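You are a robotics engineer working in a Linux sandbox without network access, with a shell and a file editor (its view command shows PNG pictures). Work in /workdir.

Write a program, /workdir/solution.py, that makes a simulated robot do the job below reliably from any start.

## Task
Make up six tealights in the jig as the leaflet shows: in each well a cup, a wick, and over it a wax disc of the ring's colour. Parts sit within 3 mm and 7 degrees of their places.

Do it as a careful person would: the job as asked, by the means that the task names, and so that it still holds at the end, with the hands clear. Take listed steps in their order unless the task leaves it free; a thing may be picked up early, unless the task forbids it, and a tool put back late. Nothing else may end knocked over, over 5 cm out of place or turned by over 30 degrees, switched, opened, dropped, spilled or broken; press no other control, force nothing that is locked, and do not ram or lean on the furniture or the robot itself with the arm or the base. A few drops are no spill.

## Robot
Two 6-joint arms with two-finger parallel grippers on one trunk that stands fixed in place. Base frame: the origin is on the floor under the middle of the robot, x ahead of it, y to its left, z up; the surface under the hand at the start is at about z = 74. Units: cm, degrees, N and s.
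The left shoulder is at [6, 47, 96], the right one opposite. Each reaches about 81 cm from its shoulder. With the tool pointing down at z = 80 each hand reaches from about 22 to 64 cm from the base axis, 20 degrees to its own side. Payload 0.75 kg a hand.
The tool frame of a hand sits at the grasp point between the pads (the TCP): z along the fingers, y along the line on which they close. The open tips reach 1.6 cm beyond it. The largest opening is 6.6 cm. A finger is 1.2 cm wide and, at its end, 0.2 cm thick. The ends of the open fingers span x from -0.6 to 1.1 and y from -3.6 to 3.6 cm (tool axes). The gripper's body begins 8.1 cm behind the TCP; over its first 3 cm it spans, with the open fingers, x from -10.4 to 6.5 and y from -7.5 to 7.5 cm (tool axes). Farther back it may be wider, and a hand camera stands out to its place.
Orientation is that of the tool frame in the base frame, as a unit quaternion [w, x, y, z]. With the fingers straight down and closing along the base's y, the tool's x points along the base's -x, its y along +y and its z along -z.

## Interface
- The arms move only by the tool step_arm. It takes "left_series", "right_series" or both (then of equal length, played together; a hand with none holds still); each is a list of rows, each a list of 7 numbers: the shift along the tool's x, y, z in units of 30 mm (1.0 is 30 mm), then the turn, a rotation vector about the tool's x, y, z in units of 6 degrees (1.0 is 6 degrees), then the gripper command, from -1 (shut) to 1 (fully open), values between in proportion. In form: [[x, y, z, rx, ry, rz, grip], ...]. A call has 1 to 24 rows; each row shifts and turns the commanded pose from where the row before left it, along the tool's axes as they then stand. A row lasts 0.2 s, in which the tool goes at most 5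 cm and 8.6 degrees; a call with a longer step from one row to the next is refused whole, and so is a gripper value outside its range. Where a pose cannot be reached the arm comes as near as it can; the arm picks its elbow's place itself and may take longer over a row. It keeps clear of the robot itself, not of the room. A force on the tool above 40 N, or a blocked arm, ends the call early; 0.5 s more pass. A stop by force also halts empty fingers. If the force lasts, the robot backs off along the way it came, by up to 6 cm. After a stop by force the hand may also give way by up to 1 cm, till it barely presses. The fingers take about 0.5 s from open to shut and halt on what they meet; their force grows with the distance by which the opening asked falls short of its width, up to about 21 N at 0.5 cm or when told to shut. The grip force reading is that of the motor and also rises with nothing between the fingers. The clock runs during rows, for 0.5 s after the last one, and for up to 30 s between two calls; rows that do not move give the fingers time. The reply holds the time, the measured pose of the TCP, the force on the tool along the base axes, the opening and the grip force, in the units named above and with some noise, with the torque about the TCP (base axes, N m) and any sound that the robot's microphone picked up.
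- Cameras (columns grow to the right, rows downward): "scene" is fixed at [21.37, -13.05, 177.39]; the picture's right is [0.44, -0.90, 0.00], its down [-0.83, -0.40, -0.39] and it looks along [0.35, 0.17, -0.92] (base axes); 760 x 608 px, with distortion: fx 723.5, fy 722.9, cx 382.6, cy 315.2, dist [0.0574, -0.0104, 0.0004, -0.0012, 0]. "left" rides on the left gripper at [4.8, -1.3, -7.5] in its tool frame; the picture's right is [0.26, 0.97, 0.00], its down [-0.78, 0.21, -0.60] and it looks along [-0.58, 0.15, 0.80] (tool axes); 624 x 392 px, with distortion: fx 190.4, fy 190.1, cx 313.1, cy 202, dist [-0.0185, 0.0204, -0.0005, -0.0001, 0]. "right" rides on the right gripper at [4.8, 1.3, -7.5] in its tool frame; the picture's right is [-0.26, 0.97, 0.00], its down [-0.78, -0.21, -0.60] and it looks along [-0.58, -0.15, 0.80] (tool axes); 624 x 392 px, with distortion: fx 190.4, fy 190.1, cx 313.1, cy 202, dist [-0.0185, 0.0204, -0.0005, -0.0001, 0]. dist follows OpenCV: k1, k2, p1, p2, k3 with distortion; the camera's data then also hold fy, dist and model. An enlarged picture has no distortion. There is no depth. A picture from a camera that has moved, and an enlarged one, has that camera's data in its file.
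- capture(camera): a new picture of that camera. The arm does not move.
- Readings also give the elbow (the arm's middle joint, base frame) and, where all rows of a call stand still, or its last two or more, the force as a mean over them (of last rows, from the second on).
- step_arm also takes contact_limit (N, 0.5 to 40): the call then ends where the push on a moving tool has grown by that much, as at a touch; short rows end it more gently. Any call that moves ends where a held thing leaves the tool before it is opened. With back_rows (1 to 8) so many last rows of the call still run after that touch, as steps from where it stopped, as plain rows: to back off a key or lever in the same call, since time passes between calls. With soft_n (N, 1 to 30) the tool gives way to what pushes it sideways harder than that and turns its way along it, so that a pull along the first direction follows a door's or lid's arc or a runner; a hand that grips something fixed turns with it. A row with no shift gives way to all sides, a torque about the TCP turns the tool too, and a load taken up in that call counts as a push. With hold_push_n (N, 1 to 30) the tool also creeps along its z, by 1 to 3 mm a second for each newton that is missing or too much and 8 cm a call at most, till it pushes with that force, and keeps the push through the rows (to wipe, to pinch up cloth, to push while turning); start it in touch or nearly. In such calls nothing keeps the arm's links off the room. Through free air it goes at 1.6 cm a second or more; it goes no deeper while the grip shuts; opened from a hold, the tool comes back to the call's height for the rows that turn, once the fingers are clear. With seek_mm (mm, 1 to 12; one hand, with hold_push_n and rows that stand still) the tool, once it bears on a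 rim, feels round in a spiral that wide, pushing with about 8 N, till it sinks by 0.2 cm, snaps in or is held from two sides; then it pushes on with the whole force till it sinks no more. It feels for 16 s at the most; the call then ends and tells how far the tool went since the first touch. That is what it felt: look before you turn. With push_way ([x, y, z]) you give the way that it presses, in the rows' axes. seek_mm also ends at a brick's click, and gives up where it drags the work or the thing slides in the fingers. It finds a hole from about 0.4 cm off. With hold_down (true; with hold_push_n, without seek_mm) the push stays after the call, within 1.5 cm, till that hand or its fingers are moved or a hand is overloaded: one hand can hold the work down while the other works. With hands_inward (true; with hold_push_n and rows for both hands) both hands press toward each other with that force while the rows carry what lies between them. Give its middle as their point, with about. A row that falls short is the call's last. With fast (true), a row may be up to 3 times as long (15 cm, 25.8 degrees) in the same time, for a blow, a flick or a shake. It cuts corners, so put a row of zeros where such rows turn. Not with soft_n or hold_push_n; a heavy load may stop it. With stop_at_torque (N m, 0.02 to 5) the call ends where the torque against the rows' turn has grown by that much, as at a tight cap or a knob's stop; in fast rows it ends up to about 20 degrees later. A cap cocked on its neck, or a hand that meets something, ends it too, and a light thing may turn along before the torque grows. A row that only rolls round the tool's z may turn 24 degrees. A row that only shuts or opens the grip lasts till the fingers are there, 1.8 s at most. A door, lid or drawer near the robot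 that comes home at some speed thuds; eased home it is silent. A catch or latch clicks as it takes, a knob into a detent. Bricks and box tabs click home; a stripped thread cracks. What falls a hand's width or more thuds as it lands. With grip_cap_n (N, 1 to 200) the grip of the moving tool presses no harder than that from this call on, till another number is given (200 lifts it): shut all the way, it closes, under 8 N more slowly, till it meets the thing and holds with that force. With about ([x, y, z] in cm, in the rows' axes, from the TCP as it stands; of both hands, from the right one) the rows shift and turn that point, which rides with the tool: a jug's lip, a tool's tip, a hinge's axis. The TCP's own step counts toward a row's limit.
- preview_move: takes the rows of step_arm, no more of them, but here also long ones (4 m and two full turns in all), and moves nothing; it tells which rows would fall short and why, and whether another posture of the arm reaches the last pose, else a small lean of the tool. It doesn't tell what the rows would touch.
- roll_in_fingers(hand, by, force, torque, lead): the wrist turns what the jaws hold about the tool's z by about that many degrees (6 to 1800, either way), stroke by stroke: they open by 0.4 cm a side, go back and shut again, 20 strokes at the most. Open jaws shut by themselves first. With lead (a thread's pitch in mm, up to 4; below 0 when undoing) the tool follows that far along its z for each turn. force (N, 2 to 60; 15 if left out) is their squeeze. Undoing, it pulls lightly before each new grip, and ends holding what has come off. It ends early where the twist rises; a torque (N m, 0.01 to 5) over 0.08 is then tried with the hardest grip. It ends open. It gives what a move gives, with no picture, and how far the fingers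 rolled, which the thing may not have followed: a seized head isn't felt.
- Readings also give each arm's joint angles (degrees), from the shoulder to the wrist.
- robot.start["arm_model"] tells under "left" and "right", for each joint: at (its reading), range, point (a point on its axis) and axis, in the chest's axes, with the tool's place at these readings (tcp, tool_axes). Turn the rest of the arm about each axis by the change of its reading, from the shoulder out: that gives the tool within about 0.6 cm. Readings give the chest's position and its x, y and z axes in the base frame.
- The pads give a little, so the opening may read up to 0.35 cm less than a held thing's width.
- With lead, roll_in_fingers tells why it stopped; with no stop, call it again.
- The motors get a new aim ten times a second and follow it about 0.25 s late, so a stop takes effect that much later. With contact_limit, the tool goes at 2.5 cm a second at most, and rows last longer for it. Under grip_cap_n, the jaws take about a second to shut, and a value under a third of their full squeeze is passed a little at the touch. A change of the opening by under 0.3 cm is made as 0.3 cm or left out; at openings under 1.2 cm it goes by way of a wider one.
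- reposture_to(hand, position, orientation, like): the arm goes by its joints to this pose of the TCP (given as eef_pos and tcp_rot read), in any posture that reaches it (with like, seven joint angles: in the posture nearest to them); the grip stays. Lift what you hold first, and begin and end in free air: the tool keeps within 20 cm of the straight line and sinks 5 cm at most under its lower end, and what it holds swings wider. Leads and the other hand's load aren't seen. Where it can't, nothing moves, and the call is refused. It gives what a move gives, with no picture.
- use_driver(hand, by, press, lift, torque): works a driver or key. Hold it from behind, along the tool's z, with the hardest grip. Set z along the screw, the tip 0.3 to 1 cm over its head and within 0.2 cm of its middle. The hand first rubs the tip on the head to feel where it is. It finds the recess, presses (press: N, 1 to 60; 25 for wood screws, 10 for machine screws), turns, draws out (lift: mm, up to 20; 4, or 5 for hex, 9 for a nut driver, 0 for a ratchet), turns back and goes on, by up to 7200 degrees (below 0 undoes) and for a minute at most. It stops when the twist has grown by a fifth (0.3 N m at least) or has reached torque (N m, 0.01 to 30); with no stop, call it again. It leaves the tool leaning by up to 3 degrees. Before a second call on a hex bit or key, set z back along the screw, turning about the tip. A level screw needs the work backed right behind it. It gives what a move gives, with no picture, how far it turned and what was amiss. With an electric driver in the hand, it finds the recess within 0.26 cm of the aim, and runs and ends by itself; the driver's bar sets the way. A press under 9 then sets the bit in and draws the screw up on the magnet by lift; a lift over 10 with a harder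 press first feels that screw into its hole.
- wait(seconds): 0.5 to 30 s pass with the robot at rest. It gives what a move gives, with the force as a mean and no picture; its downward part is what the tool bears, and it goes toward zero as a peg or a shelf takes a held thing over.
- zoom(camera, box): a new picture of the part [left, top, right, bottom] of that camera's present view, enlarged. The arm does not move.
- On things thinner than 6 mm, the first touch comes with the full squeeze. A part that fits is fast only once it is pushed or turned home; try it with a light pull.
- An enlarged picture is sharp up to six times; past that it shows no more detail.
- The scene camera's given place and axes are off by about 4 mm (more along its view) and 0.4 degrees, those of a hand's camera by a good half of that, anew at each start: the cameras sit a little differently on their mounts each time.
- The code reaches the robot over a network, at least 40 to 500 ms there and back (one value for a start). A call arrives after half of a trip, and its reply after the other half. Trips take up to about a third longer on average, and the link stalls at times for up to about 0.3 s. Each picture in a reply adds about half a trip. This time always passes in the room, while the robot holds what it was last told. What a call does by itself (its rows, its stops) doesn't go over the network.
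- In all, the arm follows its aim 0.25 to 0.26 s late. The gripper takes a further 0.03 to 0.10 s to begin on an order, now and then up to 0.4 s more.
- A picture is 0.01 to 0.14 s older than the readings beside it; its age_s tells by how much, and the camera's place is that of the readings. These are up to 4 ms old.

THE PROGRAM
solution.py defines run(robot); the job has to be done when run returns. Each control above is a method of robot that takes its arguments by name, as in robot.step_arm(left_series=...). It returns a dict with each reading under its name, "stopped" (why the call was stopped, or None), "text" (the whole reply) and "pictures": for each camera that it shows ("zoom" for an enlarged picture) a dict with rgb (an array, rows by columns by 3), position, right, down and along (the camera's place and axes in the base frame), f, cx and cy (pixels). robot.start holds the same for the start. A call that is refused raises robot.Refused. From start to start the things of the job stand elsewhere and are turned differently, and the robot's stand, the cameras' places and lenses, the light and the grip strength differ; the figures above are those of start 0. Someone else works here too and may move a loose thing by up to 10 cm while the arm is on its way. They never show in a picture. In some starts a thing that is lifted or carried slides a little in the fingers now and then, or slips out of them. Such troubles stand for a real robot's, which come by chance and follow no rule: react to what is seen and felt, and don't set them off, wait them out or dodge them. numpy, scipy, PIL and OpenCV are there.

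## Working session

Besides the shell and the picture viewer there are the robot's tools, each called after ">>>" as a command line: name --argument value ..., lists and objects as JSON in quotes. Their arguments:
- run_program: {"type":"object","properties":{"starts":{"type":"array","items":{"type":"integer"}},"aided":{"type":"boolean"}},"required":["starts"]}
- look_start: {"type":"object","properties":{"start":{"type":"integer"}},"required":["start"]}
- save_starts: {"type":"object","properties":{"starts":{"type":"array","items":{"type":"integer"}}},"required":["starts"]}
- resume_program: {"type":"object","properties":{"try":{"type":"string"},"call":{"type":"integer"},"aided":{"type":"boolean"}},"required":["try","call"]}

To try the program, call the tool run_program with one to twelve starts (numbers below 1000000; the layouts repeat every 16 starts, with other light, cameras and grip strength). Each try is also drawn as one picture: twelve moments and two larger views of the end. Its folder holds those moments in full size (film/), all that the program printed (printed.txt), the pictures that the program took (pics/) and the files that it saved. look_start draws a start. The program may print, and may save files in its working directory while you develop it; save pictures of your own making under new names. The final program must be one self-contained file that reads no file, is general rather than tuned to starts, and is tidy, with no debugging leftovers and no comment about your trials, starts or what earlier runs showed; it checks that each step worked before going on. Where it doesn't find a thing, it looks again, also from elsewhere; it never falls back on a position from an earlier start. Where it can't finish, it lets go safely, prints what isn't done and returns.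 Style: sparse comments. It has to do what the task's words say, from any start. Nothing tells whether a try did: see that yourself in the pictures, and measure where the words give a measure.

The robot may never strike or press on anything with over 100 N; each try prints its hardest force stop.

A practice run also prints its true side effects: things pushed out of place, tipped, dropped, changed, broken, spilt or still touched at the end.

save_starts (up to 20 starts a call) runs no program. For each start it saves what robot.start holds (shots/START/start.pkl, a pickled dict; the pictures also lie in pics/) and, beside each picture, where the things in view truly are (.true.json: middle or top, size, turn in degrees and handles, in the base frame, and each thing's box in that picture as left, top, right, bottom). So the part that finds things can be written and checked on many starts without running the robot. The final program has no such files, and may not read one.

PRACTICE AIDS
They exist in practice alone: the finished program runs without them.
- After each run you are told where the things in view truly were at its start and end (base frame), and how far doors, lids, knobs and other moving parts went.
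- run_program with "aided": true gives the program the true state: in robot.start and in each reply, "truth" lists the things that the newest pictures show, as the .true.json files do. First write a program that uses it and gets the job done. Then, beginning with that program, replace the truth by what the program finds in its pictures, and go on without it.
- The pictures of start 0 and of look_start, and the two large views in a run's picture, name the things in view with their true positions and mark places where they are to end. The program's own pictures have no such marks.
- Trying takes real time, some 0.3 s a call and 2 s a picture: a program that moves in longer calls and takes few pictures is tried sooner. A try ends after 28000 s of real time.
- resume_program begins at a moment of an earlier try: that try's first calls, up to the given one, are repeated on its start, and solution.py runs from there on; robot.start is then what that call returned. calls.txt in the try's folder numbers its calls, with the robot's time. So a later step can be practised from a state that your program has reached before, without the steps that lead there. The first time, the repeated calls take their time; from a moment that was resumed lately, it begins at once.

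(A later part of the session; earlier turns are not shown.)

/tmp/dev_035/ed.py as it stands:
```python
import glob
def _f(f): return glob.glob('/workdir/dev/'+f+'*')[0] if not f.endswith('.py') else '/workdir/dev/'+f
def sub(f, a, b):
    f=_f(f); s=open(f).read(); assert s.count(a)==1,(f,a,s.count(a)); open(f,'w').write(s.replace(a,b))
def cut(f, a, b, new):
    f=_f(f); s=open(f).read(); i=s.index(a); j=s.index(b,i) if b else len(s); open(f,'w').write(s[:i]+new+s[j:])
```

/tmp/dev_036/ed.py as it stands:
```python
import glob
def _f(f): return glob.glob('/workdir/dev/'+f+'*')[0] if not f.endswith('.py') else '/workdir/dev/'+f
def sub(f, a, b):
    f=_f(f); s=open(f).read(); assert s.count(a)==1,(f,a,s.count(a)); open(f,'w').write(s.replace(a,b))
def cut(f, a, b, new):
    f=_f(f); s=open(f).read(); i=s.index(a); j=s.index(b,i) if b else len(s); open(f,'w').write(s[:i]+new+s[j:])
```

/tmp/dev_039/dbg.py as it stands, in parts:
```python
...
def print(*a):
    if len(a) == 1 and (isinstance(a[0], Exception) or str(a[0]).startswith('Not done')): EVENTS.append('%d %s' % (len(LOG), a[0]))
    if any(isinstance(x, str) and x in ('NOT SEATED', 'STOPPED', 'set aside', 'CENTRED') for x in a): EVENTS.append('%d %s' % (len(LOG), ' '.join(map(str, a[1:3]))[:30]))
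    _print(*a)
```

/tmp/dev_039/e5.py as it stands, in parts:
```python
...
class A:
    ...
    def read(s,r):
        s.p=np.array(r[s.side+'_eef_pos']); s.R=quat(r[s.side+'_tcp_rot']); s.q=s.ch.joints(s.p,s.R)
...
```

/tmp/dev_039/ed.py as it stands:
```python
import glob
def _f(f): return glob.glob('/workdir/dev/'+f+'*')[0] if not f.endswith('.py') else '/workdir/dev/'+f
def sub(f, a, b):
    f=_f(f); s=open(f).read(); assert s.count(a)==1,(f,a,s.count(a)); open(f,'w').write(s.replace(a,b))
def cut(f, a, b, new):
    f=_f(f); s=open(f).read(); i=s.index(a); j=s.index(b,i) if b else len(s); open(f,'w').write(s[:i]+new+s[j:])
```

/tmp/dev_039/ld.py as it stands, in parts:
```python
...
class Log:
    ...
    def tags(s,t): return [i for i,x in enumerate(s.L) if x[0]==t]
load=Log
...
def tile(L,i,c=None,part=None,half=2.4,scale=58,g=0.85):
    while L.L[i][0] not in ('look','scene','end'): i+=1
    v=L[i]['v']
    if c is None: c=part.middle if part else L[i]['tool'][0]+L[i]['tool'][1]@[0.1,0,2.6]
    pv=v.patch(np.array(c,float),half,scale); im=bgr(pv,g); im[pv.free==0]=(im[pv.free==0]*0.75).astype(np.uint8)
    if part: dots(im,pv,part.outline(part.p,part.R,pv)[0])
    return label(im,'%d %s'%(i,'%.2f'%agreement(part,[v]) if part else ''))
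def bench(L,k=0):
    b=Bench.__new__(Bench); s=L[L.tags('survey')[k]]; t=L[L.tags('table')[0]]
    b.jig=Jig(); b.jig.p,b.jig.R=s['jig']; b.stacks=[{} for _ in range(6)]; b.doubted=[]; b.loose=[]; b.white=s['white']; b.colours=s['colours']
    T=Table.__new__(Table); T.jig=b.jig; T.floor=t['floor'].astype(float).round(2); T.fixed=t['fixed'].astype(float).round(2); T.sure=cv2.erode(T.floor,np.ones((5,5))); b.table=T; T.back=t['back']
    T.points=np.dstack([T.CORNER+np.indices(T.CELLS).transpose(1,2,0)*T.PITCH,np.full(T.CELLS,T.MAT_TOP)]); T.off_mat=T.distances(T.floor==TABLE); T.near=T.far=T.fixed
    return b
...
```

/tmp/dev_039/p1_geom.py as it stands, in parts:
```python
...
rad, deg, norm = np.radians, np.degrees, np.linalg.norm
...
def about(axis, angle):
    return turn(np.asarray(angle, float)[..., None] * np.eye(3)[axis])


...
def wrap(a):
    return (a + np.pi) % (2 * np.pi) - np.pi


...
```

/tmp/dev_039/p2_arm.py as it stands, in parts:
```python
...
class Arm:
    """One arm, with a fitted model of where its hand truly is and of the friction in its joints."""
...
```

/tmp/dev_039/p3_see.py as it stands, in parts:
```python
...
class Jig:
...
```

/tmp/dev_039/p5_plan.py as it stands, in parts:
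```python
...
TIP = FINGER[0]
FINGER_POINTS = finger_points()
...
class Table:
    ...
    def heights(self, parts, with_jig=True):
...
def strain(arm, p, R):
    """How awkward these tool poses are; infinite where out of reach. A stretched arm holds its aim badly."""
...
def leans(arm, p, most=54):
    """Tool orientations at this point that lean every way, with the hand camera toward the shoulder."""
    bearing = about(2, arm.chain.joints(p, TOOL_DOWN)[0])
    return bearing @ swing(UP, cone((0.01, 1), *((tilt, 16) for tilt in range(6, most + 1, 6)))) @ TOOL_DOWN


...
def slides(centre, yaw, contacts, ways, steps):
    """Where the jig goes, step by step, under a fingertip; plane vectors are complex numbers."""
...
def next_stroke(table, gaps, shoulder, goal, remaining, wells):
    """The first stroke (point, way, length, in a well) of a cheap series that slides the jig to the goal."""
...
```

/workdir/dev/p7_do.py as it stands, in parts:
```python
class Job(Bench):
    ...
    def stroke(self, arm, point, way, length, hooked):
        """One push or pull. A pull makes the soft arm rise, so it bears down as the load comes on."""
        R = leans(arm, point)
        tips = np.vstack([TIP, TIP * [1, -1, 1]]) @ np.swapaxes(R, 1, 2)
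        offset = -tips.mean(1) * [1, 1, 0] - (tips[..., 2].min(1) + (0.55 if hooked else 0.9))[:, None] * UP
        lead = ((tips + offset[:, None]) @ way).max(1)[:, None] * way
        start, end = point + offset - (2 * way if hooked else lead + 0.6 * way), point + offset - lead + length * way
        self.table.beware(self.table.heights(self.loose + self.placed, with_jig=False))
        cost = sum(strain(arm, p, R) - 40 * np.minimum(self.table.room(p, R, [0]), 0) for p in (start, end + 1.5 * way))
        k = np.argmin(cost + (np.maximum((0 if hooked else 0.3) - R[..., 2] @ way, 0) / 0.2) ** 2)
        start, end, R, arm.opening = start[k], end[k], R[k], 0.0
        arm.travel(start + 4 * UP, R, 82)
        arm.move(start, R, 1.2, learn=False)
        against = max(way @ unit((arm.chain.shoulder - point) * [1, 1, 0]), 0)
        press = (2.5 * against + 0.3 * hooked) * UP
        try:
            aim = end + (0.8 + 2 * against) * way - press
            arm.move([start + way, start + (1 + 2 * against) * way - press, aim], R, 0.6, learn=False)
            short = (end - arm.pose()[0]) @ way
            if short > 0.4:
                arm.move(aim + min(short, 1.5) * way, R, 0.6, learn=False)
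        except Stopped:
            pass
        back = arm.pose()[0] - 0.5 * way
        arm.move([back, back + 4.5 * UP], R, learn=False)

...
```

View /workdir/runs/040_start44/film.png

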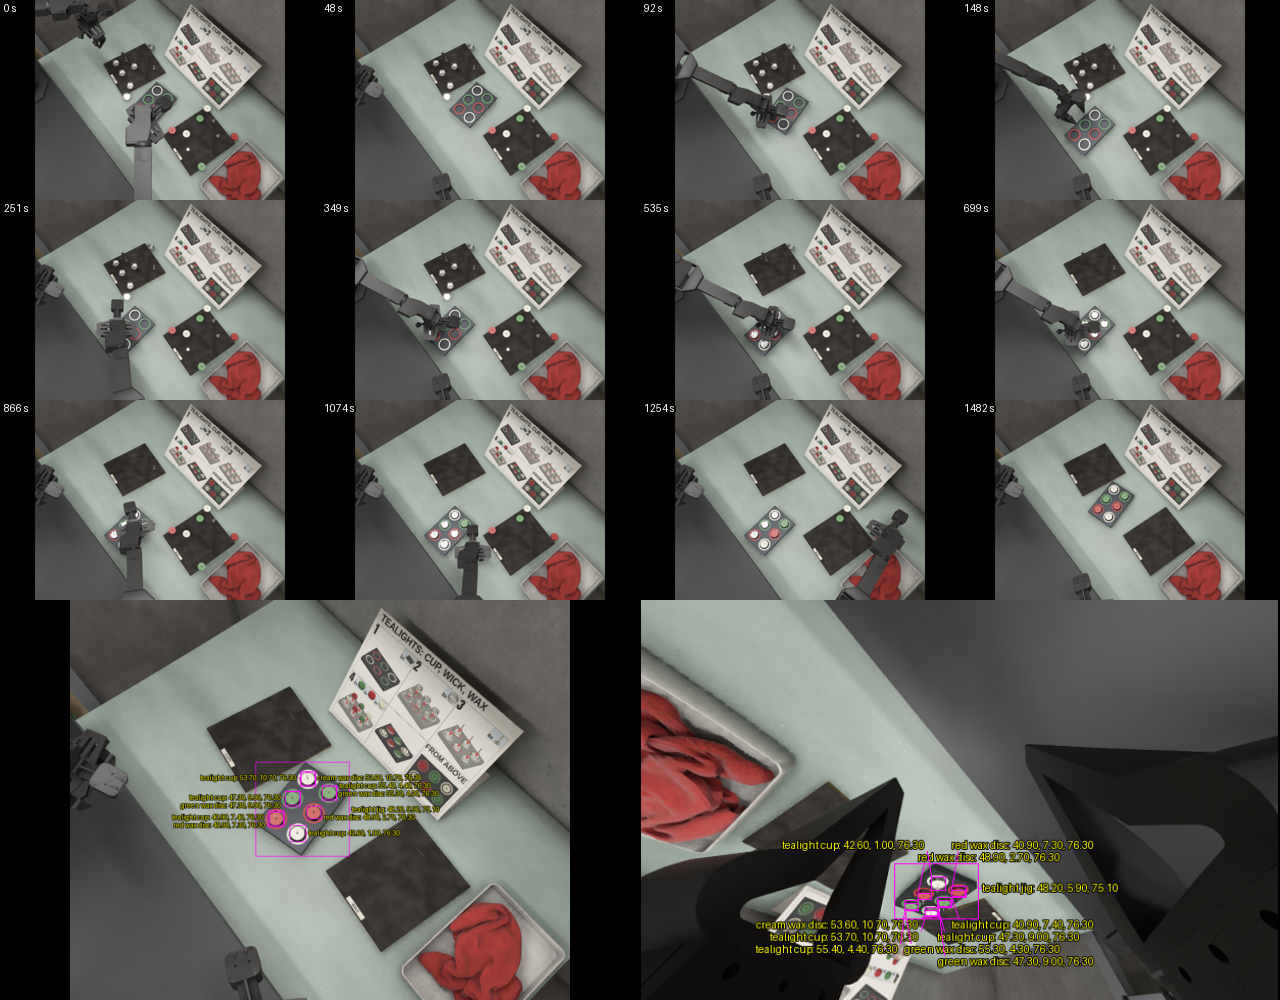

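```bash
cd /workdir && cat dev/p1_geom.py; sed -n '/^SQUEEZE/,/^def centred/p;/^def xy/,$p' dev/p5_plan.py
```

```text
"""Make up six tealights in the jig: cups, then wicks, then wax discs. Lengths are in cm."""
from dataclasses import dataclass, replace
from itertools import product

import cv2
import numpy as np
from scipy.optimize import least_squares
from scipy.spatial.transform import Rotation

UP = np.array([0.0, 0.0, 1.0])
TABLE = 74.0
TOOL_DOWN = np.diag([-1.0, 1.0, -1.0])
rad, deg, norm = np.radians, np.degrees, np.linalg.norm


# ---------------------------------------------------------------- geometry

def unit(v):
    v = np.asarray(v, float)
    return v / np.maximum(norm(v, axis=-1, keepdims=True), 1e-9)


def dot(a, b):
    return (a * b).sum(-1)


def turn(v):
    v = np.asarray(v, float)
    return Rotation.from_rotvec(v.reshape(-1, 3)).as_matrix().reshape(v.shape + (3,))


def about(axis, angle):
    return turn(np.asarray(angle, float)[..., None] * np.eye(3)[axis])


def rotvec(R):
    return Rotation.from_matrix(R).as_rotvec()


def angle_between(a, b):
    return deg(np.arccos(np.clip(dot(unit(a), unit(b)), -1, 1)))


def wrap(a):
    return (a + np.pi) % (2 * np.pi) - np.pi


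def heading(a):
    a = np.asarray(a, float)
    return np.stack([np.cos(a), np.sin(a), 0 * a], -1)


def swing(a, b):
    """The shortest rotation that takes direction a to direction b."""
    return turn(unit(np.cross(a, b)) * rad(angle_between(a, b))[..., None])


def basis(n):
    u = unit(np.cross(n, [0.6, 0.48, 0.64]))
    return u, np.cross(n, u)


class Chain:
    """Waist, shoulder, elbow, forearm roll, wrist pitch and tool roll of one arm."""
    TRUNK = np.array([13.4, 80.9])  # x and z of its upper front edge
    BALLS = np.array([[x, side * y, z, radius] for side in (-1, 1) for x, y, z, radius in (
        (0, 2, -1.1, 7.5), (-0.4, 2.6, -7.7, 9.7), (-10.9, 2.4, -11.8, 4.8), (0.7, 1, -19.5, 7.2))])

    def __init__(self, model, chest):
        point = np.array(model['point']) + chest
        self.shoulder = point[1]
        self.upper = norm(point[3] - point[1])
        self.fore = norm(point[5] - point[3])
        self.hand = norm(np.array(model['tcp']) + chest - point[5])
        rise = np.arcsin((point[3, 2] - point[1, 2]) / self.upper)
        self.lowest = rise + rad(model['at'][1] - model['range'][1][1])

    def links(self, q):
        waist = about(2, q[..., 0])
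        elbow = self.shoulder + self.upper * (waist @ about(1, -q[..., 1]))[..., 0]
        fore = waist @ about(1, -q[..., 1] - q[..., 2])
        wrist = elbow + self.fore * fore[..., 0]
        rolled = fore @ about(0, q[..., 3])
        R = rolled @ about(1, q[..., 4] + np.pi / 2) @ about(2, q[..., 5])
        axes = [waist[..., 2], -waist[..., 1], -waist[..., 1], fore[..., 0], rolled[..., 1], R[..., 2]]
        return elbow, wrist, wrist + self.hand * R[..., 2], R, axes

    def pose(self, q):
        return self.links(q)[2:4]

    def levers(self, q, behind):
        """How a point so far behind the TCP moves with each joint."""
        elbow, wrist, tcp, R, axes = self.links(q)
        pivots = [self.shoulder, self.shoulder, elbow, wrist, wrist, wrist]
        return np.stack([np.cross(a, tcp - behind * R[..., 2] - o) for a, o in zip(axes, pivots)], -1)

    def joints(self, p, R):
        w = p - self.hand * R[..., 2] - self.shoulder
        a, b = self.upper, self.fore
        span = np.minimum(norm(w, axis=-1), a + b - 1e-6)
        q0 = np.arctan2(w[..., 1], w[..., 0])
        q1 = np.arcsin(w[..., 2] / norm(w, axis=-1)) + np.arccos(
            np.clip((a * a + span ** 2 - b * b) / (2 * a * span), -1, 1))
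        q2 = -np.arccos(np.clip((span ** 2 - a * a - b * b) / (2 * a * b), -1, 1))
        M = np.swapaxes(about(2, q0) @ about(1, -q1 - q2), -1, -2) @ R
        q3 = np.arctan2(M[..., 1, 2], -M[..., 2, 2])
        q4 = np.arccos(np.clip(M[..., 0, 2], -1, 1))
        q5 = np.arctan2(M[..., 0, 1], -M[..., 0, 0])
        return np.stack([q0, q1, q2, q3, q4, q5], -1)

    def clearance(self, q):
        """How far the balls round the hand that the robot keeps off its trunk are from it."""
        p, R = self.pose(q)
        beyond = (p[..., None, :] + self.BALLS[:, :3] @ np.swapaxes(R, -1, -2))[..., ::2] - self.TRUNK
        return (norm(np.maximum(beyond, 0), axis=-1) - self.BALLS[:, 3]).min(-1)

    def margin(self, q):
        """About the degrees left before a joint limit, full stretch, the wrist's singularity or the trunk."""
        d = deg(q)
        return np.min([d[..., 1] - deg(self.lowest), (-d[..., 2] - 22) / 2, (d[..., 2] + 160) / 2,
                       (115 - abs(d[..., 3])) / 2, (d[..., 4] - 14) / 2, 124 - d[..., 4],
                       165 - abs(d[..., 5]), 3 * self.clearance(q) - 3], axis=0)

    def station(self, bearing, radius, height, roll=0):
        """The joint angles with the tool pointing down at this place about the shoulder."""
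        p = self.shoulder * [1, 1, 0] + radius * heading(rad(bearing)) + height * UP
        return self.joints(p, about(2, rad(bearing)) @ TOOL_DOWN @ about(2, rad(roll)))
SQUEEZE = 8  # newtons
SPARE = 1.3  # how much wider than a part the fingers come and go


def strain(arm, p, R):
    """How awkward these tool poses are; infinite where out of reach. A stretched arm holds its aim badly."""
    cost, tilt = np.full(len(p), np.inf), angle_between(R[..., 2], -UP)
    near = tilt < 66
    near[near] = arm.chain.margin(arm.chain.joints(p[near], R[near])) > -10 if near.any() else False
    if near.any():
        q = arm.solve(p[near] + np.array([[UP * 0], [UP * 4]]), np.stack([R[near]] * 2))
        margin, (_, _, elbow, forearm, _, roll) = arm.chain.margin(q).min(0), q[0].T
        cost[near] = np.where(margin > 0, 3 / (abs(margin) + 1.5) + 0.4 * (forearm ** 2 + roll ** 2)
                              + 0.35 / np.tan(np.clip(-elbow, 0.3, np.pi / 2)) ** 2 + (tilt[near] / 45) ** 2, np.inf)
    return cost


def leans(arm, p, most=54):
    """Tool orientations at this point that lean every way, with the hand camera toward the shoulder."""
    bearing = about(2, arm.chain.joints(p, TOOL_DOWN)[0])
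    return bearing @ swing(UP, cone((0.01, 1), *((tilt, 16) for tilt in range(6, most + 1, 6)))) @ TOOL_DOWN


def cup_holds(R, lean):
    outline = np.linspace([FINGER[1, 0], TIP[0], TIP[2]], [TIP[0], TIP[2], FINGER[1, 2]], 80).reshape(-1, 3) @ R.T
    for overlap, side in product((0.5, 0.65, 0.8), (-1, 1)):
        rim = outline[:, 2].min() + overlap
        sunk = outline[outline[:, 2] < rim, 0]
        if abs(lean) < 61 and np.ptp(sunk) < 2.4:
            p = [-(sunk.min() + sunk.max()) / 2, side * CUP.pinch, CUP.height - rim]
            yield p, (lean / 25) ** 2 + 4 * (0.8 - overlap) + 3 * max(np.ptp(sunk) - 1.9, 0)


def wick_holds(R, lean):
    helpless = 4 * (lean > 85) + 4 * (lean > 95) + 8 * (lean < -70)  # the hand could not stand it up
    for height, (aside, depth) in product((1.1, 1.4, 1.8, 2.3), ((0.1, 0.45), (0.1, 0.3), (0.35, 0.16), (-0.3, 0.16))):
        p = height * UP - R @ [aside, 0, 1.6 - depth]
        foot = (np.linspace([-0.75, 0, 0.1], [0.75, 0, 0.1], 7) - p) @ R
        if not np.any((foot[:, 2] < 1.75) & (abs(foot[:, 0] - 0.15) < 1.25 - 0.22 * foot[:, 2])):
            shallow = 6 * (0.45 - depth) * np.sin(rad(lean)) ** 2 + 5 * abs(aside - 0.15)
            yield p, (lean / 35) ** 2 + 2.3 - height + shallow + helpless


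def disc_holds(R, lean):
    slant = min(abs(lean), 180 - abs(lean))
    if slant > 55:
        yield DISC.height / 2 * UP - 1.25 * R[:, 2], (lean / 25) ** 2
        return
    corner = TIP[-1 if R[2, 0] * R[2, 2] > 0 else 0, 0]
    touch = np.sign(corner) * 0.4 * min(slant / 25, 1)
    for level in (0.2, 0.35, 0.5, 0.65):
        overlap = DISC.height - level - abs(corner - touch) * np.sin(rad(slant))
        if overlap > 0.3:
            height = DISC.height - overlap if abs(lean) < 90 else overlap
            shallow = 10 * max(0.62 - overlap, 0) + 3 * abs(level - 0.5)
            yield height * UP - R @ [touch, 0, 1.6], (lean / 25) ** 2 + shallow


def holds(ways, width):
    """Ways to hold a part: tool poses in its frame, closing along its y, each with its drawback and width."""
    leaning = [(about(1, -rad(lean)) @ TOOL_DOWN, lean) for lean in np.arange(-150, 151, 7.5)]
    return [(p, R, cost, width) for R, lean in leaning for p, cost in ways(R, lean)]


def foot_holds():
    """A lying wick can also be taken across its foot or by the foot's faces, if only to be laid down elsewhere."""
    for aside in (-0.2, 0.1, 0.35):
        for R in about(1, rad(np.arange(90, 271, 7.5))) @ TOOL_DOWN:
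            yield -R @ [aside, 0, 1.28], R, 19 + 5 * abs(aside - 0.1), 1.45
        for side, askew in product((-1, 1), (0, 15, 30)):
            R = about(0, side * rad(90 - askew))
            yield [0, 0.55 * side, 0] - R @ [aside, 0, 1.33], R, 20 + 5 * abs(aside - 0.1) + (askew / 15) ** 2, 0.1


HOLDS = {shape: [np.array(column) for column in zip(*rows)] for shape, rows in (
    (CUP, holds(cup_holds, 0.1)), (WICK, holds(wick_holds, 0.1) + list(foot_holds())), (DISC, holds(disc_holds, 3.3)))}


def grasps(arm, table, part, slack):
    """Every hold turned round the part's axis, as tool poses with their costs."""
    p, R, _, widths = HOLDS[part.shape]
    spins = upright(part.axis) @ about(2, rad(np.arange(0, 360, 10 if part.tilt > 10 else 15)))
    p, R = part.p + p @ np.swapaxes(spins, 1, 2), spins[:, None] @ R
    cost = strain(arm, p.reshape(-1, 3), R.reshape(-1, 3, 3)).reshape(p.shape[:2])
    for width in set(widths):
        fit = np.isfinite(cost) & (widths == width)
        room = table.room(p[fit], R[fit], (width, width + SPARE))
        cramped = 0.6 * np.exp(-np.maximum(room, 0) / 0.3) - 60 * np.minimum(room, 0)
        cost[fit] += np.where(room > -slack, cramped, np.inf)
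    return p, R, cost


def deliveries(held, goal, like, tilt):
    """Tool poses that give the held part the goal's pose, but for a tilt that spares the wrist."""
    R = swing(like @ held.axis, goal.axis) @ like
    R = turn(unit(np.cross(R[:, 2], -UP)) * rad(tilt)) @ R
    R = turn(rad(np.arange(0, 360, 10))[:, None] * goal.axis) @ R
    return goal.p - R @ held.p, R


def unlike(R, like):
    """A cost for turning away from an orientation chosen before."""
    return 0 if like is None else 1.5 * np.sqrt(np.maximum(3 - (R * like).sum((-1, -2)), 0))


def centred(held):
def xy(z):
    return np.stack([z.real, z.imag], -1)


def slides(centre, yaw, contacts, ways, steps):
    """Where the jig goes, step by step, under a fingertip; plane vectors are complex numbers."""
    path, ways, gyration = [], ways * np.exp(1j * yaw) * Jig.STEP, Jig.GYRATION ** 2
    for _ in range(steps):
        lever = contacts * np.exp(1j * yaw)
        shift = (gyration * ways + lever * (ways * lever.conj()).real) / (gyration + abs(lever) ** 2)
        centre, yaw = centre + shift, yaw + (shift * lever.conj()).imag / gyration
        path.append((centre, yaw))
    return tuple(np.stack(column, -1) for column in zip(*path))


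def handles(wells):
    """Where and which way a fingertip can push the jig: on its sides, and in the given wells."""
    rows = [(complex(*Jig.WELLS[well, :2]) + 2 * way, way, True)
            for well in wells for way in np.exp(1j * np.arange(16) * np.pi / 8)]
    for side, share, slant in product(range(4), np.linspace(-0.8, 0.8, 9), rad([-18, 0, 18])):
        out, half = 1j ** side, np.roll(Jig.HALF, side)
        rows.append((out * (half[0] + 1j * share * half[1]), -out * np.exp(1j * slant), False))
    return tuple(np.array(column) for column in zip(*rows))


def next_stroke(table, gaps, shoulder, goal, remaining, wells):
    """The first stroke (point, way, length, in a well) of a cheap series that slides the jig to the goal."""
    contacts, ways, hooked = handles(wells)
    rim = [[x, y] for x, y in product(np.linspace(-1, 1, 21), np.linspace(-1, 1, 15)) if max(abs(x), abs(y)) == 1]
    rim, lengths = np.array(rim) * Jig.HALF @ [1, 1j], Jig.STEP * np.arange(1, 9)
    centre, yaw, cost, first = np.array([[complex(*table.jig.p[:2])]]), np.array([[table.jig.yaw]]), np.zeros(1), None
    best = (np.inf, 0, 0)
    for _ in range(6):
        point, way = centre + contacts * np.exp(1j * yaw), ways * np.exp(1j * yaw)
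        out = (point[..., None] + way[..., None] * lengths) - complex(*shoulder[:2])
        reach = np.maximum(abs(out), abs(point - complex(*shoulder[:2]))[..., None])
        outward = (way[..., None] * out.conj()).real / abs(out)
        ramp = np.maximum(-outward, 0) * np.maximum(reach - np.where(hooked, 55, 47)[:, None], 0)
        cramped = gaps[table.cell(xy(point - way))][..., None] < 1.2
        blocked = (reach > 69) | np.where(hooked[:, None], outward > 0.3, cramped)
        centres, yaws = slides(centre, yaw, contacts, ways, len(lengths))
        gap = gaps[table.cell(xy(centres[..., None] + rim * np.exp(1j * yaws)[..., None]))].min(-1)
        total = cost[:, None, None] + 1 + (np.maximum(reach - 55, 0) / 12) ** 2 + (ramp / 8) ** 2 + 100 * blocked \
            + np.cumsum(2 * np.maximum(0.7 + 0.12 * lengths - gap, 0) ** 2, -1)
        outlook = total + remaining(centres - goal[0], wrap(yaws - goal[1]))
        order = np.argsort(outlook, axis=None)[:400]
        spots = np.round(np.c_[xy(centres.flat[order]), 12 * yaws.flat[order]])
        picked = np.unravel_index(order[np.sort(np.unique(spots, axis=0, return_index=True)[1])[:14]], outlook.shape)
        first = np.c_[picked[1], picked[2]] if first is None else first[picked[0]]
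        centre, yaw, cost = centres[picked][:, None], yaws[picked][:, None], total[picked]
        best = min(best, (2 * outlook[picked][0] - cost[0], *first[0]))
    point, way = (table.jig.R[:, :2] @ xy(z[best[1]]) for z in (contacts, ways))
    return table.jig.p + point, unit(way * [1, 1, 0]), lengths[best[2]], hooked[best[1]]
```

```bash
cd /workdir && sed -n '1,/^class Table/p' dev/p5_plan.py | head -30; cat > /tmp/u10.py <<'E'
exec(open('/workdir/dev/ld.py').read())
import pickle
st=pickle.load(open('/workdir/shots/12/start.pkl','rb'))
class Rb: start=st
arm=Arm(Rb,'left')
for y in (-8,0,8):
  for x in (20,21,22,23,24,25,26,27,28,30):
    p=np.array([x-1.,y,76.8]); R=leans(arm,p); c=strain(arm,np.tile(p,(len(R),1)),R)
    ok=np.isfinite(c); zx=R[:,0,2]
    k=np.argmax(np.where(ok,zx,-9)); 
    print(y,x,'least lean over jig %.0f'%deg(np.arcsin(-zx[k])) if ok.any() else 'none', R[k,:,2], c[k].round(1))
E
python3 /tmp/u10.py; grep -h "stroke" runs/0{39,40}*/printed.txt | awk '{gsub(/[\[\]]/," "); print $4}' | sort -n | head -30 | tr '\n' ' '
```

```text
# ---------------------------------------------------------------- the table

def lattice(*ranges):
    return np.array(list(product(*(np.linspace(a, b, int(abs(b - a) / 1.3) + 1) for a, b in ranges))))


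def finger_points():
    share = np.linspace(0, 1, 10)[:, None, None] ** 1.6
    rings = np.concatenate([TIP + share * (FINGER[1] - TIP), np.linspace(FINGER[1], FINGER[2], 3)[1:]])
    between = [rings[:, :2] + share * (rings[:, 2:] - rings[:, :2]) for share in (0, 0.33, 0.67, 1)]
    return np.reshape(between, (-1, 3))


TIP = FINGER[0]
FINGER_POINTS = finger_points()
BODY_POINTS = np.vstack([lattice((-4, 4), (-7.5, 7.5), (-8.1, -8.1)), lattice((-10.4, -4), (-3, 3), (-8.1, -8.1)),
                         lattice((-14, -14), (-3, 3), (-13, -13)), lattice((5, 6.4), (-2.7, 2.7), (-7.2, -7.2))])


class Table:
-8 20 none [-0.  0. -1.] inf
-8 21 none [-0.  0. -1.] inf
-8 22 none [-0.  0. -1.] inf
-8 23 none [-0.  0. -1.] inf
-8 24 least lean over jig 31 [-0.52 -0.43 -0.74] 3.1
-8 25 least lean over jig 13 [-0.23 -0.45 -0.87] 2.6
-8 26 least lean over jig 5 [-0.09 -0.19 -0.98] 2.3
-8 27 least lean over jig 0 [-0.  0. -1.] 2.5
-8 28 least lean over jig -8 [ 0.14 -0.15 -0.98] 2.2
-8 30 least lean over jig -22 [ 0.38 -0.15 -0.91] 2.2
0 20 none [-0.  0. -1.] inf
0 21 none [-0.  0. -1.] inf
0 22 none [-0.  0. -1.] inf
0 23 none [-0.  0. -1.] inf
0 24 least lean over jig 30 [-0.49 -0.45 -0.74] 3.2
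0 25 least lean over jig 12 [-0.21  0.01 -0.98] 2.2
0 26 least lean over jig 5 [-0.08 -0.19 -0.98] 2.1
0 27 least lean over jig -0 [ 0.01 -0.59 -0.81] 3.9
0 28 least lean over jig -9 [ 0.15 -0.14 -0.98] 1.9
0 30 least lean over jig -24 [ 0.41  0.03 -0.91] 2.5
8 20 none [-0.  0. -1.] inf
8 21 none [-0.  0. -1.] inf
8 22 none [-0.  0. -1.] inf
8 23 none [-0.  0. -1.] inf
8 24 least lean over jig 27 [-0.46 -0.2  -0.87] 2.7
8 25 least lean over jig 12 [-0.21 -0.01 -0.98] 1.8
8 26 least lean over jig 4 [-0.07 -0.2  -0.98] 2.1
8 27 least lean over jig -3 [ 0.05 -0.09 -0.99] 1.9
8 28 least lean over jig -9 [ 0.16 -0.13 -0.98] 1.8
8 30 least lean over jig -24 [ 0.4   0.06 -0.91] 2.1
22.13 22.31 22.57 22.79 22.88 23.04 23.45 24.57 24.64 25.39 25.93 26.06 26.61 26.68 26.74 27.03 27.24 27.28 28.07 28.39 28.42 28.72 28.78 28.85 29.13 29.13 30.13 30.13 30.2 30.22 
```

```bash
cd /workdir && python3 - <<'E'
exec(open('dev/ed.py').read())
sub('p5_plan',"""        blocked = (reach > 69) | np.where(hooked[:, None], outward > 0.3, cramped)
""","""        blocked = (reach > 69) | np.where(hooked[:, None], outward > 0.3, cramped)
        by_trunk = np.maximum(25.5 - np.minimum(out.real + shoulder[0], point.real[..., None]), 0)
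""")
sub('p5_plan',"""+ np.cumsum(2 * np.maximum(0.7 + 0.12 * lengths - gap, 0) ** 2, -1)""","""+ 2 * by_trunk ** 2 + np.cumsum(2 * np.maximum(0.7 + 0.12 * lengths - gap, 0) ** 2, -1)""")
sub('p7_do',"""        tips = np.vstack([TIP, TIP * [1, -1, 1]]) @ np.swapaxes(R, 1, 2)
""","""        tips, sides = (np.vstack([x, x * [1, -1, 1]]) @ np.swapaxes(R, 1, 2) for x in (TIP, FINGER_POINTS))
""")
sub('p7_do',"""        lead = ((tips + offset[:, None]) @ way).max(1)[:, None] * way
""","""        sides = sides + offset[:, None]
        lead = np.where(sides[..., 2] < 0.1, sides @ way, 0).max(1)[:, None] * way
""")
E
cat > /tmp/u11.py <<'E'
exec(open('/workdir/dev/ld.py').read())
import pickle
rng=np.random.default_rng(int(sys.argv[1]))
def sim(b,arm,goal,tolerance,twist,loose,wells):
    def remaining(offset, turned):
        return np.maximum(abs(offset) - tolerance / 2, 0) / 3.5 + np.maximum(deg(abs(turned)) - twist / 2, 0) / 12
    goal = complex(*goal[0][:2]), goal[1]; xs=[]
    for n in range(18):
        if abs(complex(*b.jig.p[:2]) - goal[0]) < tolerance and deg(abs(wrap(b.jig.yaw - goal[1]))) < twist: return n,min(xs+[99])
        gaps = b.table.gaps(b.table.heights(loose, with_jig=False))
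        point, way, length, hooked = next_stroke(b.table, gaps, arm, goal, remaining, wells)
        xs.append(min(point[0],point[0]+length*way[0]))
        loc=(point-b.jig.p)@b.jig.R; w=way@b.jig.R
        c,y=slides(np.array([complex(*b.jig.p[:2])]),np.array([b.jig.yaw]),np.array([complex(*loc[:2])]),np.array([complex(*w[:2])]),int(round(length/Jig.STEP)))
        b.jig.p=np.r_[c[0,-1].real,c[0,-1].imag,Jig.TOP]+rng.normal(0,.08*length,3)*[1,1,0]; b.jig.R=about(2,y[0,-1]+rad(rng.normal(0,.8*length)))
    return 'FAIL',min(xs)
for r in sys.argv[2:]:
    L=load(r); b=bench(L); home=(b.jig.p.copy(),b.jig.yaw); loose=L[L.tags('survey')[0]]['loose']
    sh=np.array([6,47*np.sign(home[0][1]),96.]); out=[]
    for k in range(3):
        b.jig.p,b.jig.R=home[0].copy(),about(2,home[1])
        a=sim(b,sh,(np.array([33,0,Jig.TOP]),home[1]),2.6,20,loose,list(range(6)))
        if k: b.jig.p=np.array([30.6+k*.6,rng.uniform(-1,1),Jig.TOP])
        at=b.jig.p[0]
        c=sim(b,sh,home,1.5,8,[],[])
        out.append('%s/%.0f (%.1f) %s/%.1f'%(a[0],a[1],at,*c))
    print(r,'yaw %.0f'%deg(home[1]),' | '.join(out),flush=True)
E
(python3 /tmp/u11.py 0 040_start44 040_start53 040_start51 040_start36 040_start38 040_start40 039_start26 039_start29 &  python3 /tmp/u11.py 1 040_start33 040_start39 040_start34 040_start41 040_start43 040_start32 039_start30 039_start31; wait)
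```

```text
040_start44 yaw 9 3/30 (32.7) 4/25.4 | 3/30 (31.2) 4/25.6 | 3/29 (31.8) 4/25.4
040_start33 yaw -90 5/29 (33.9) 4/27.0 | 4/28 (31.2) 5/25.6 | 4/33 (31.8) 4/25.3
040_start53 yaw 5 3/27 (33.0) 3/25.5 | 2/26 (31.2) 4/25.0 | 3/32 (31.8) 4/25.2
040_start39 yaw -90 3/30 (34.8) 4/27.8 | 3/30 (31.2) 6/26.2 | 4/28 (31.8) FAIL/25.3
040_start51 yaw -0 5/28 (32.1) 6/25.6 | 5/28 (31.2) 6/25.4 | 4/26 (31.8) 7/25.4
040_start34 yaw -90 4/29 (33.4) 4/26.9 | 3/30 (31.2) 4/25.0 | 3/30 (31.8) 4/25.4
040_start36 yaw -2 2/32 (34.4) 3/25.7 | 2/26 (31.2) 5/25.1 | 3/26 (31.8) FAIL/25.4
040_start41 yaw 83 3/29 (34.0) 3/27.6 | 3/32 (31.2) 4/26.1 | 3/28 (31.8) 3/25.3
040_start43 yaw -84 3/28 (33.7) 3/26.8 | 3/30 (31.2) 3/25.5 | 3/31 (31.8) 3/25.6
040_start38 yaw -17 5/33 (34.0) 5/25.6 | 5/26 (31.2) 5/25.5 | 5/28 (31.8) 5/25.1
040_start40 yaw -42 3/29 (34.1) 3/27.9 | 3/29 (31.2) 4/25.3 | 3/29 (31.8) 4/25.9
040_start32 yaw -31 4/31 (33.0) 5/28.5 | 4/31 (31.2) 5/25.1 | 4/30 (31.8) 5/26.6
039_start26 yaw 4 4/26 (34.7) 5/27.6 | 4/26 (31.2) 5/25.2 | 4/25 (31.8) 5/25.2
039_start30 yaw -5 3/30 (34.2) 3/27.3 | 3/26 (31.2) 5/25.7 | 3/28 (31.8) 5/27.1
039_start29 yaw -15 4/25 (33.2) 4/25.9 | 3/31 (31.2) 4/25.6 | 3/31 (31.8) 4/25.4
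039_start31 yaw 10 3/29 (32.2) 4/25.5 | 3/29 (31.2) 5/26.0 | 3/29 (31.8) 5/25.6
```

```bash
cd /workdir && sed -i "s/    return 'FAIL',min(xs)/    print(T); return 'FAIL',min(xs)/; s/xs=\[\]/xs=[]; T=''/; s/        loc=(point-b.jig.p)/        T+='%s %.0f pt %s way %s len %.1f\\\\n'%(b.jig.p[:2]-[goal[0].real,goal[0].imag],deg(wrap(b.jig.yaw-goal[1])),point[:2],way[:2],length); loc=(point-b.jig.p)/" /tmp/u11.py && (python3 /tmp/u11.py 0 040_start44 040_start53 040_start51 040_start36 >/tmp/o1 &  python3 /tmp/u11.py 1 040_start33 040_start39 >/tmp/o2; wait; cat /tmp/o1 /tmp/o2)
```

```text
040_start44 yaw 9 3/30 (32.7) 4/25.4 | 3/30 (31.2) 4/25.6 | 3/29 (31.8) 4/25.4
040_start53 yaw 5 3/27 (33.0) 3/25.5 | 2/26 (31.2) 4/25.0 | 3/32 (31.8) 4/25.2
040_start51 yaw -0 5/28 (32.1) 6/25.6 | 5/28 (31.2) 6/25.4 | 4/26 (31.8) 7/25.4
[-14.29   2.45] 6 pt [26.25 -7.98] way [0.23 0.97] len 6.0
[-12.15   7.97] -7 pt [30.84 -1.59] way [0.46 0.89] len 1.5
[-11.59   9.2 ] -8 pt [25.38 13.29] way [ 0.89 -0.46] len 6.0
[-7.27  6.05] -15 pt [29.81  8.51] way [ 0.83 -0.56] len 6.0
[-1.83  3.54] -16 pt [33.28 -0.33] way [ 0.81 -0.59] len 4.5
[1.77 3.48] 0 pt [39.53 -6.27] way [-0.28  0.96] len 0.8
[1.81 3.72] -2 pt [37.53 -1.37] way [ 0.93 -0.38] len 0.8
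[2.4 3.7] -1 pt [40.   -5.85] way [-0.26  0.97] len 0.8
[2.45 4.04] -4 pt [37.83 -3.47] way [ 0.91 -0.4 ] len 0.8
[2.97 4.09] -2 pt [38.52 -3.82] way [ 0.93 -0.37] len 0.8
[3.59 4.12] 0 pt [41.35 -5.64] way [-0.28  0.96] len 0.8
[3.67 4.48] -1 pt [41.26 -5.07] way [-0.26  0.97] len 0.8
[3.7  4.85] -3 pt [39.15 -2.84] way [ 0.92 -0.39] len 0.8
[4.2  4.95] -0 pt [41.87 -4.69] way [-0.27  0.96] len 0.8
[4.29 5.09] -3 pt [39.75 -2.61] way [ 0.92 -0.39] len 0.8
[4.79 5.23] -1 pt [42.39 -4.32] way [-0.26  0.97] len 0.8
[4.81 5.63] -4 pt [40.2 -1.9] way [ 0.92 -0.4 ] len 0.8
[5.47 5.69] -2 pt [41.01 -2.2 ] way [ 0.93 -0.37] len 0.8

040_start36 yaw -2 2/32 (34.4) 3/25.7 | 2/26 (31.2) 5/25.1 | 3/26 (31.8) FAIL/25.4
040_start33 yaw -90 5/29 (33.9) 4/27.0 | 4/28 (31.2) 5/25.6 | 4/33 (31.8) 4/25.3
[-21.42   2.1 ] -8 pt [25.27  3.28] way [ 0.9  -0.44] len 6.0
[-16.74  -0.38] -2 pt [29.58 -2.03] way [ 1.   -0.03] len 6.0
[-10.29  -1.86] -9 pt [35.46 -6.6 ] way [0.99 0.15] len 6.0
[-4.21 -0.01] -8 pt [41.62 -4.97] way [ 0.99 -0.13] len 4.5
[0.19 1.5 ] 5 pt [ 48.76 -10.97] way [-0.39  0.92] len 0.8
[0.24 2.02] 4 pt [ 48.63 -10.37] way [-0.37  0.93] len 0.8
[0.27 2.53] 2 pt [46.8  -7.64] way [ 0.96 -0.29] len 0.8
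[0.58 2.6 ] 4 pt [48.91 -9.76] way [-0.37  0.93] len 0.8
[0.66 3.11] 2 pt [47.18 -7.06] way [ 0.96 -0.29] len 0.8
[0.96 3.26] 4 pt [49.4  -9.15] way [-0.38  0.93] len 0.8
[1.02 3.75] 2 pt [49.14 -8.51] way [-0.35  0.94] len 0.8
[1.06 4.23] 1 pt [47.46 -5.84] way [ 0.95 -0.3 ] len 0.8
[1.36 4.21] 4 pt [49.68 -8.15] way [-0.37  0.93] len 0.8
[1.38 4.78] 1 pt [47.8  -5.31] way [ 0.95 -0.3 ] len 0.8
[1.71 4.86] 3 pt [49.85 -7.41] way [-0.35  0.94] len 0.8
[1.93 5.35] 1 pt [48.22  5.45] way [ 0.96 -0.3 ] len 0.8
[2.63 5.16] 1 pt [48.94  3.22] way [ 0.96 -0.3 ] len 0.8
[3.36 5.01] 2 pt [51.34 -7.18] way [-0.33  0.94] len 0.8

040_start39 yaw -90 3/30 (34.8) 4/27.8 | 3/30 (31.2) 6/26.2 | 4/28 (31.8) FAIL/25.3
```

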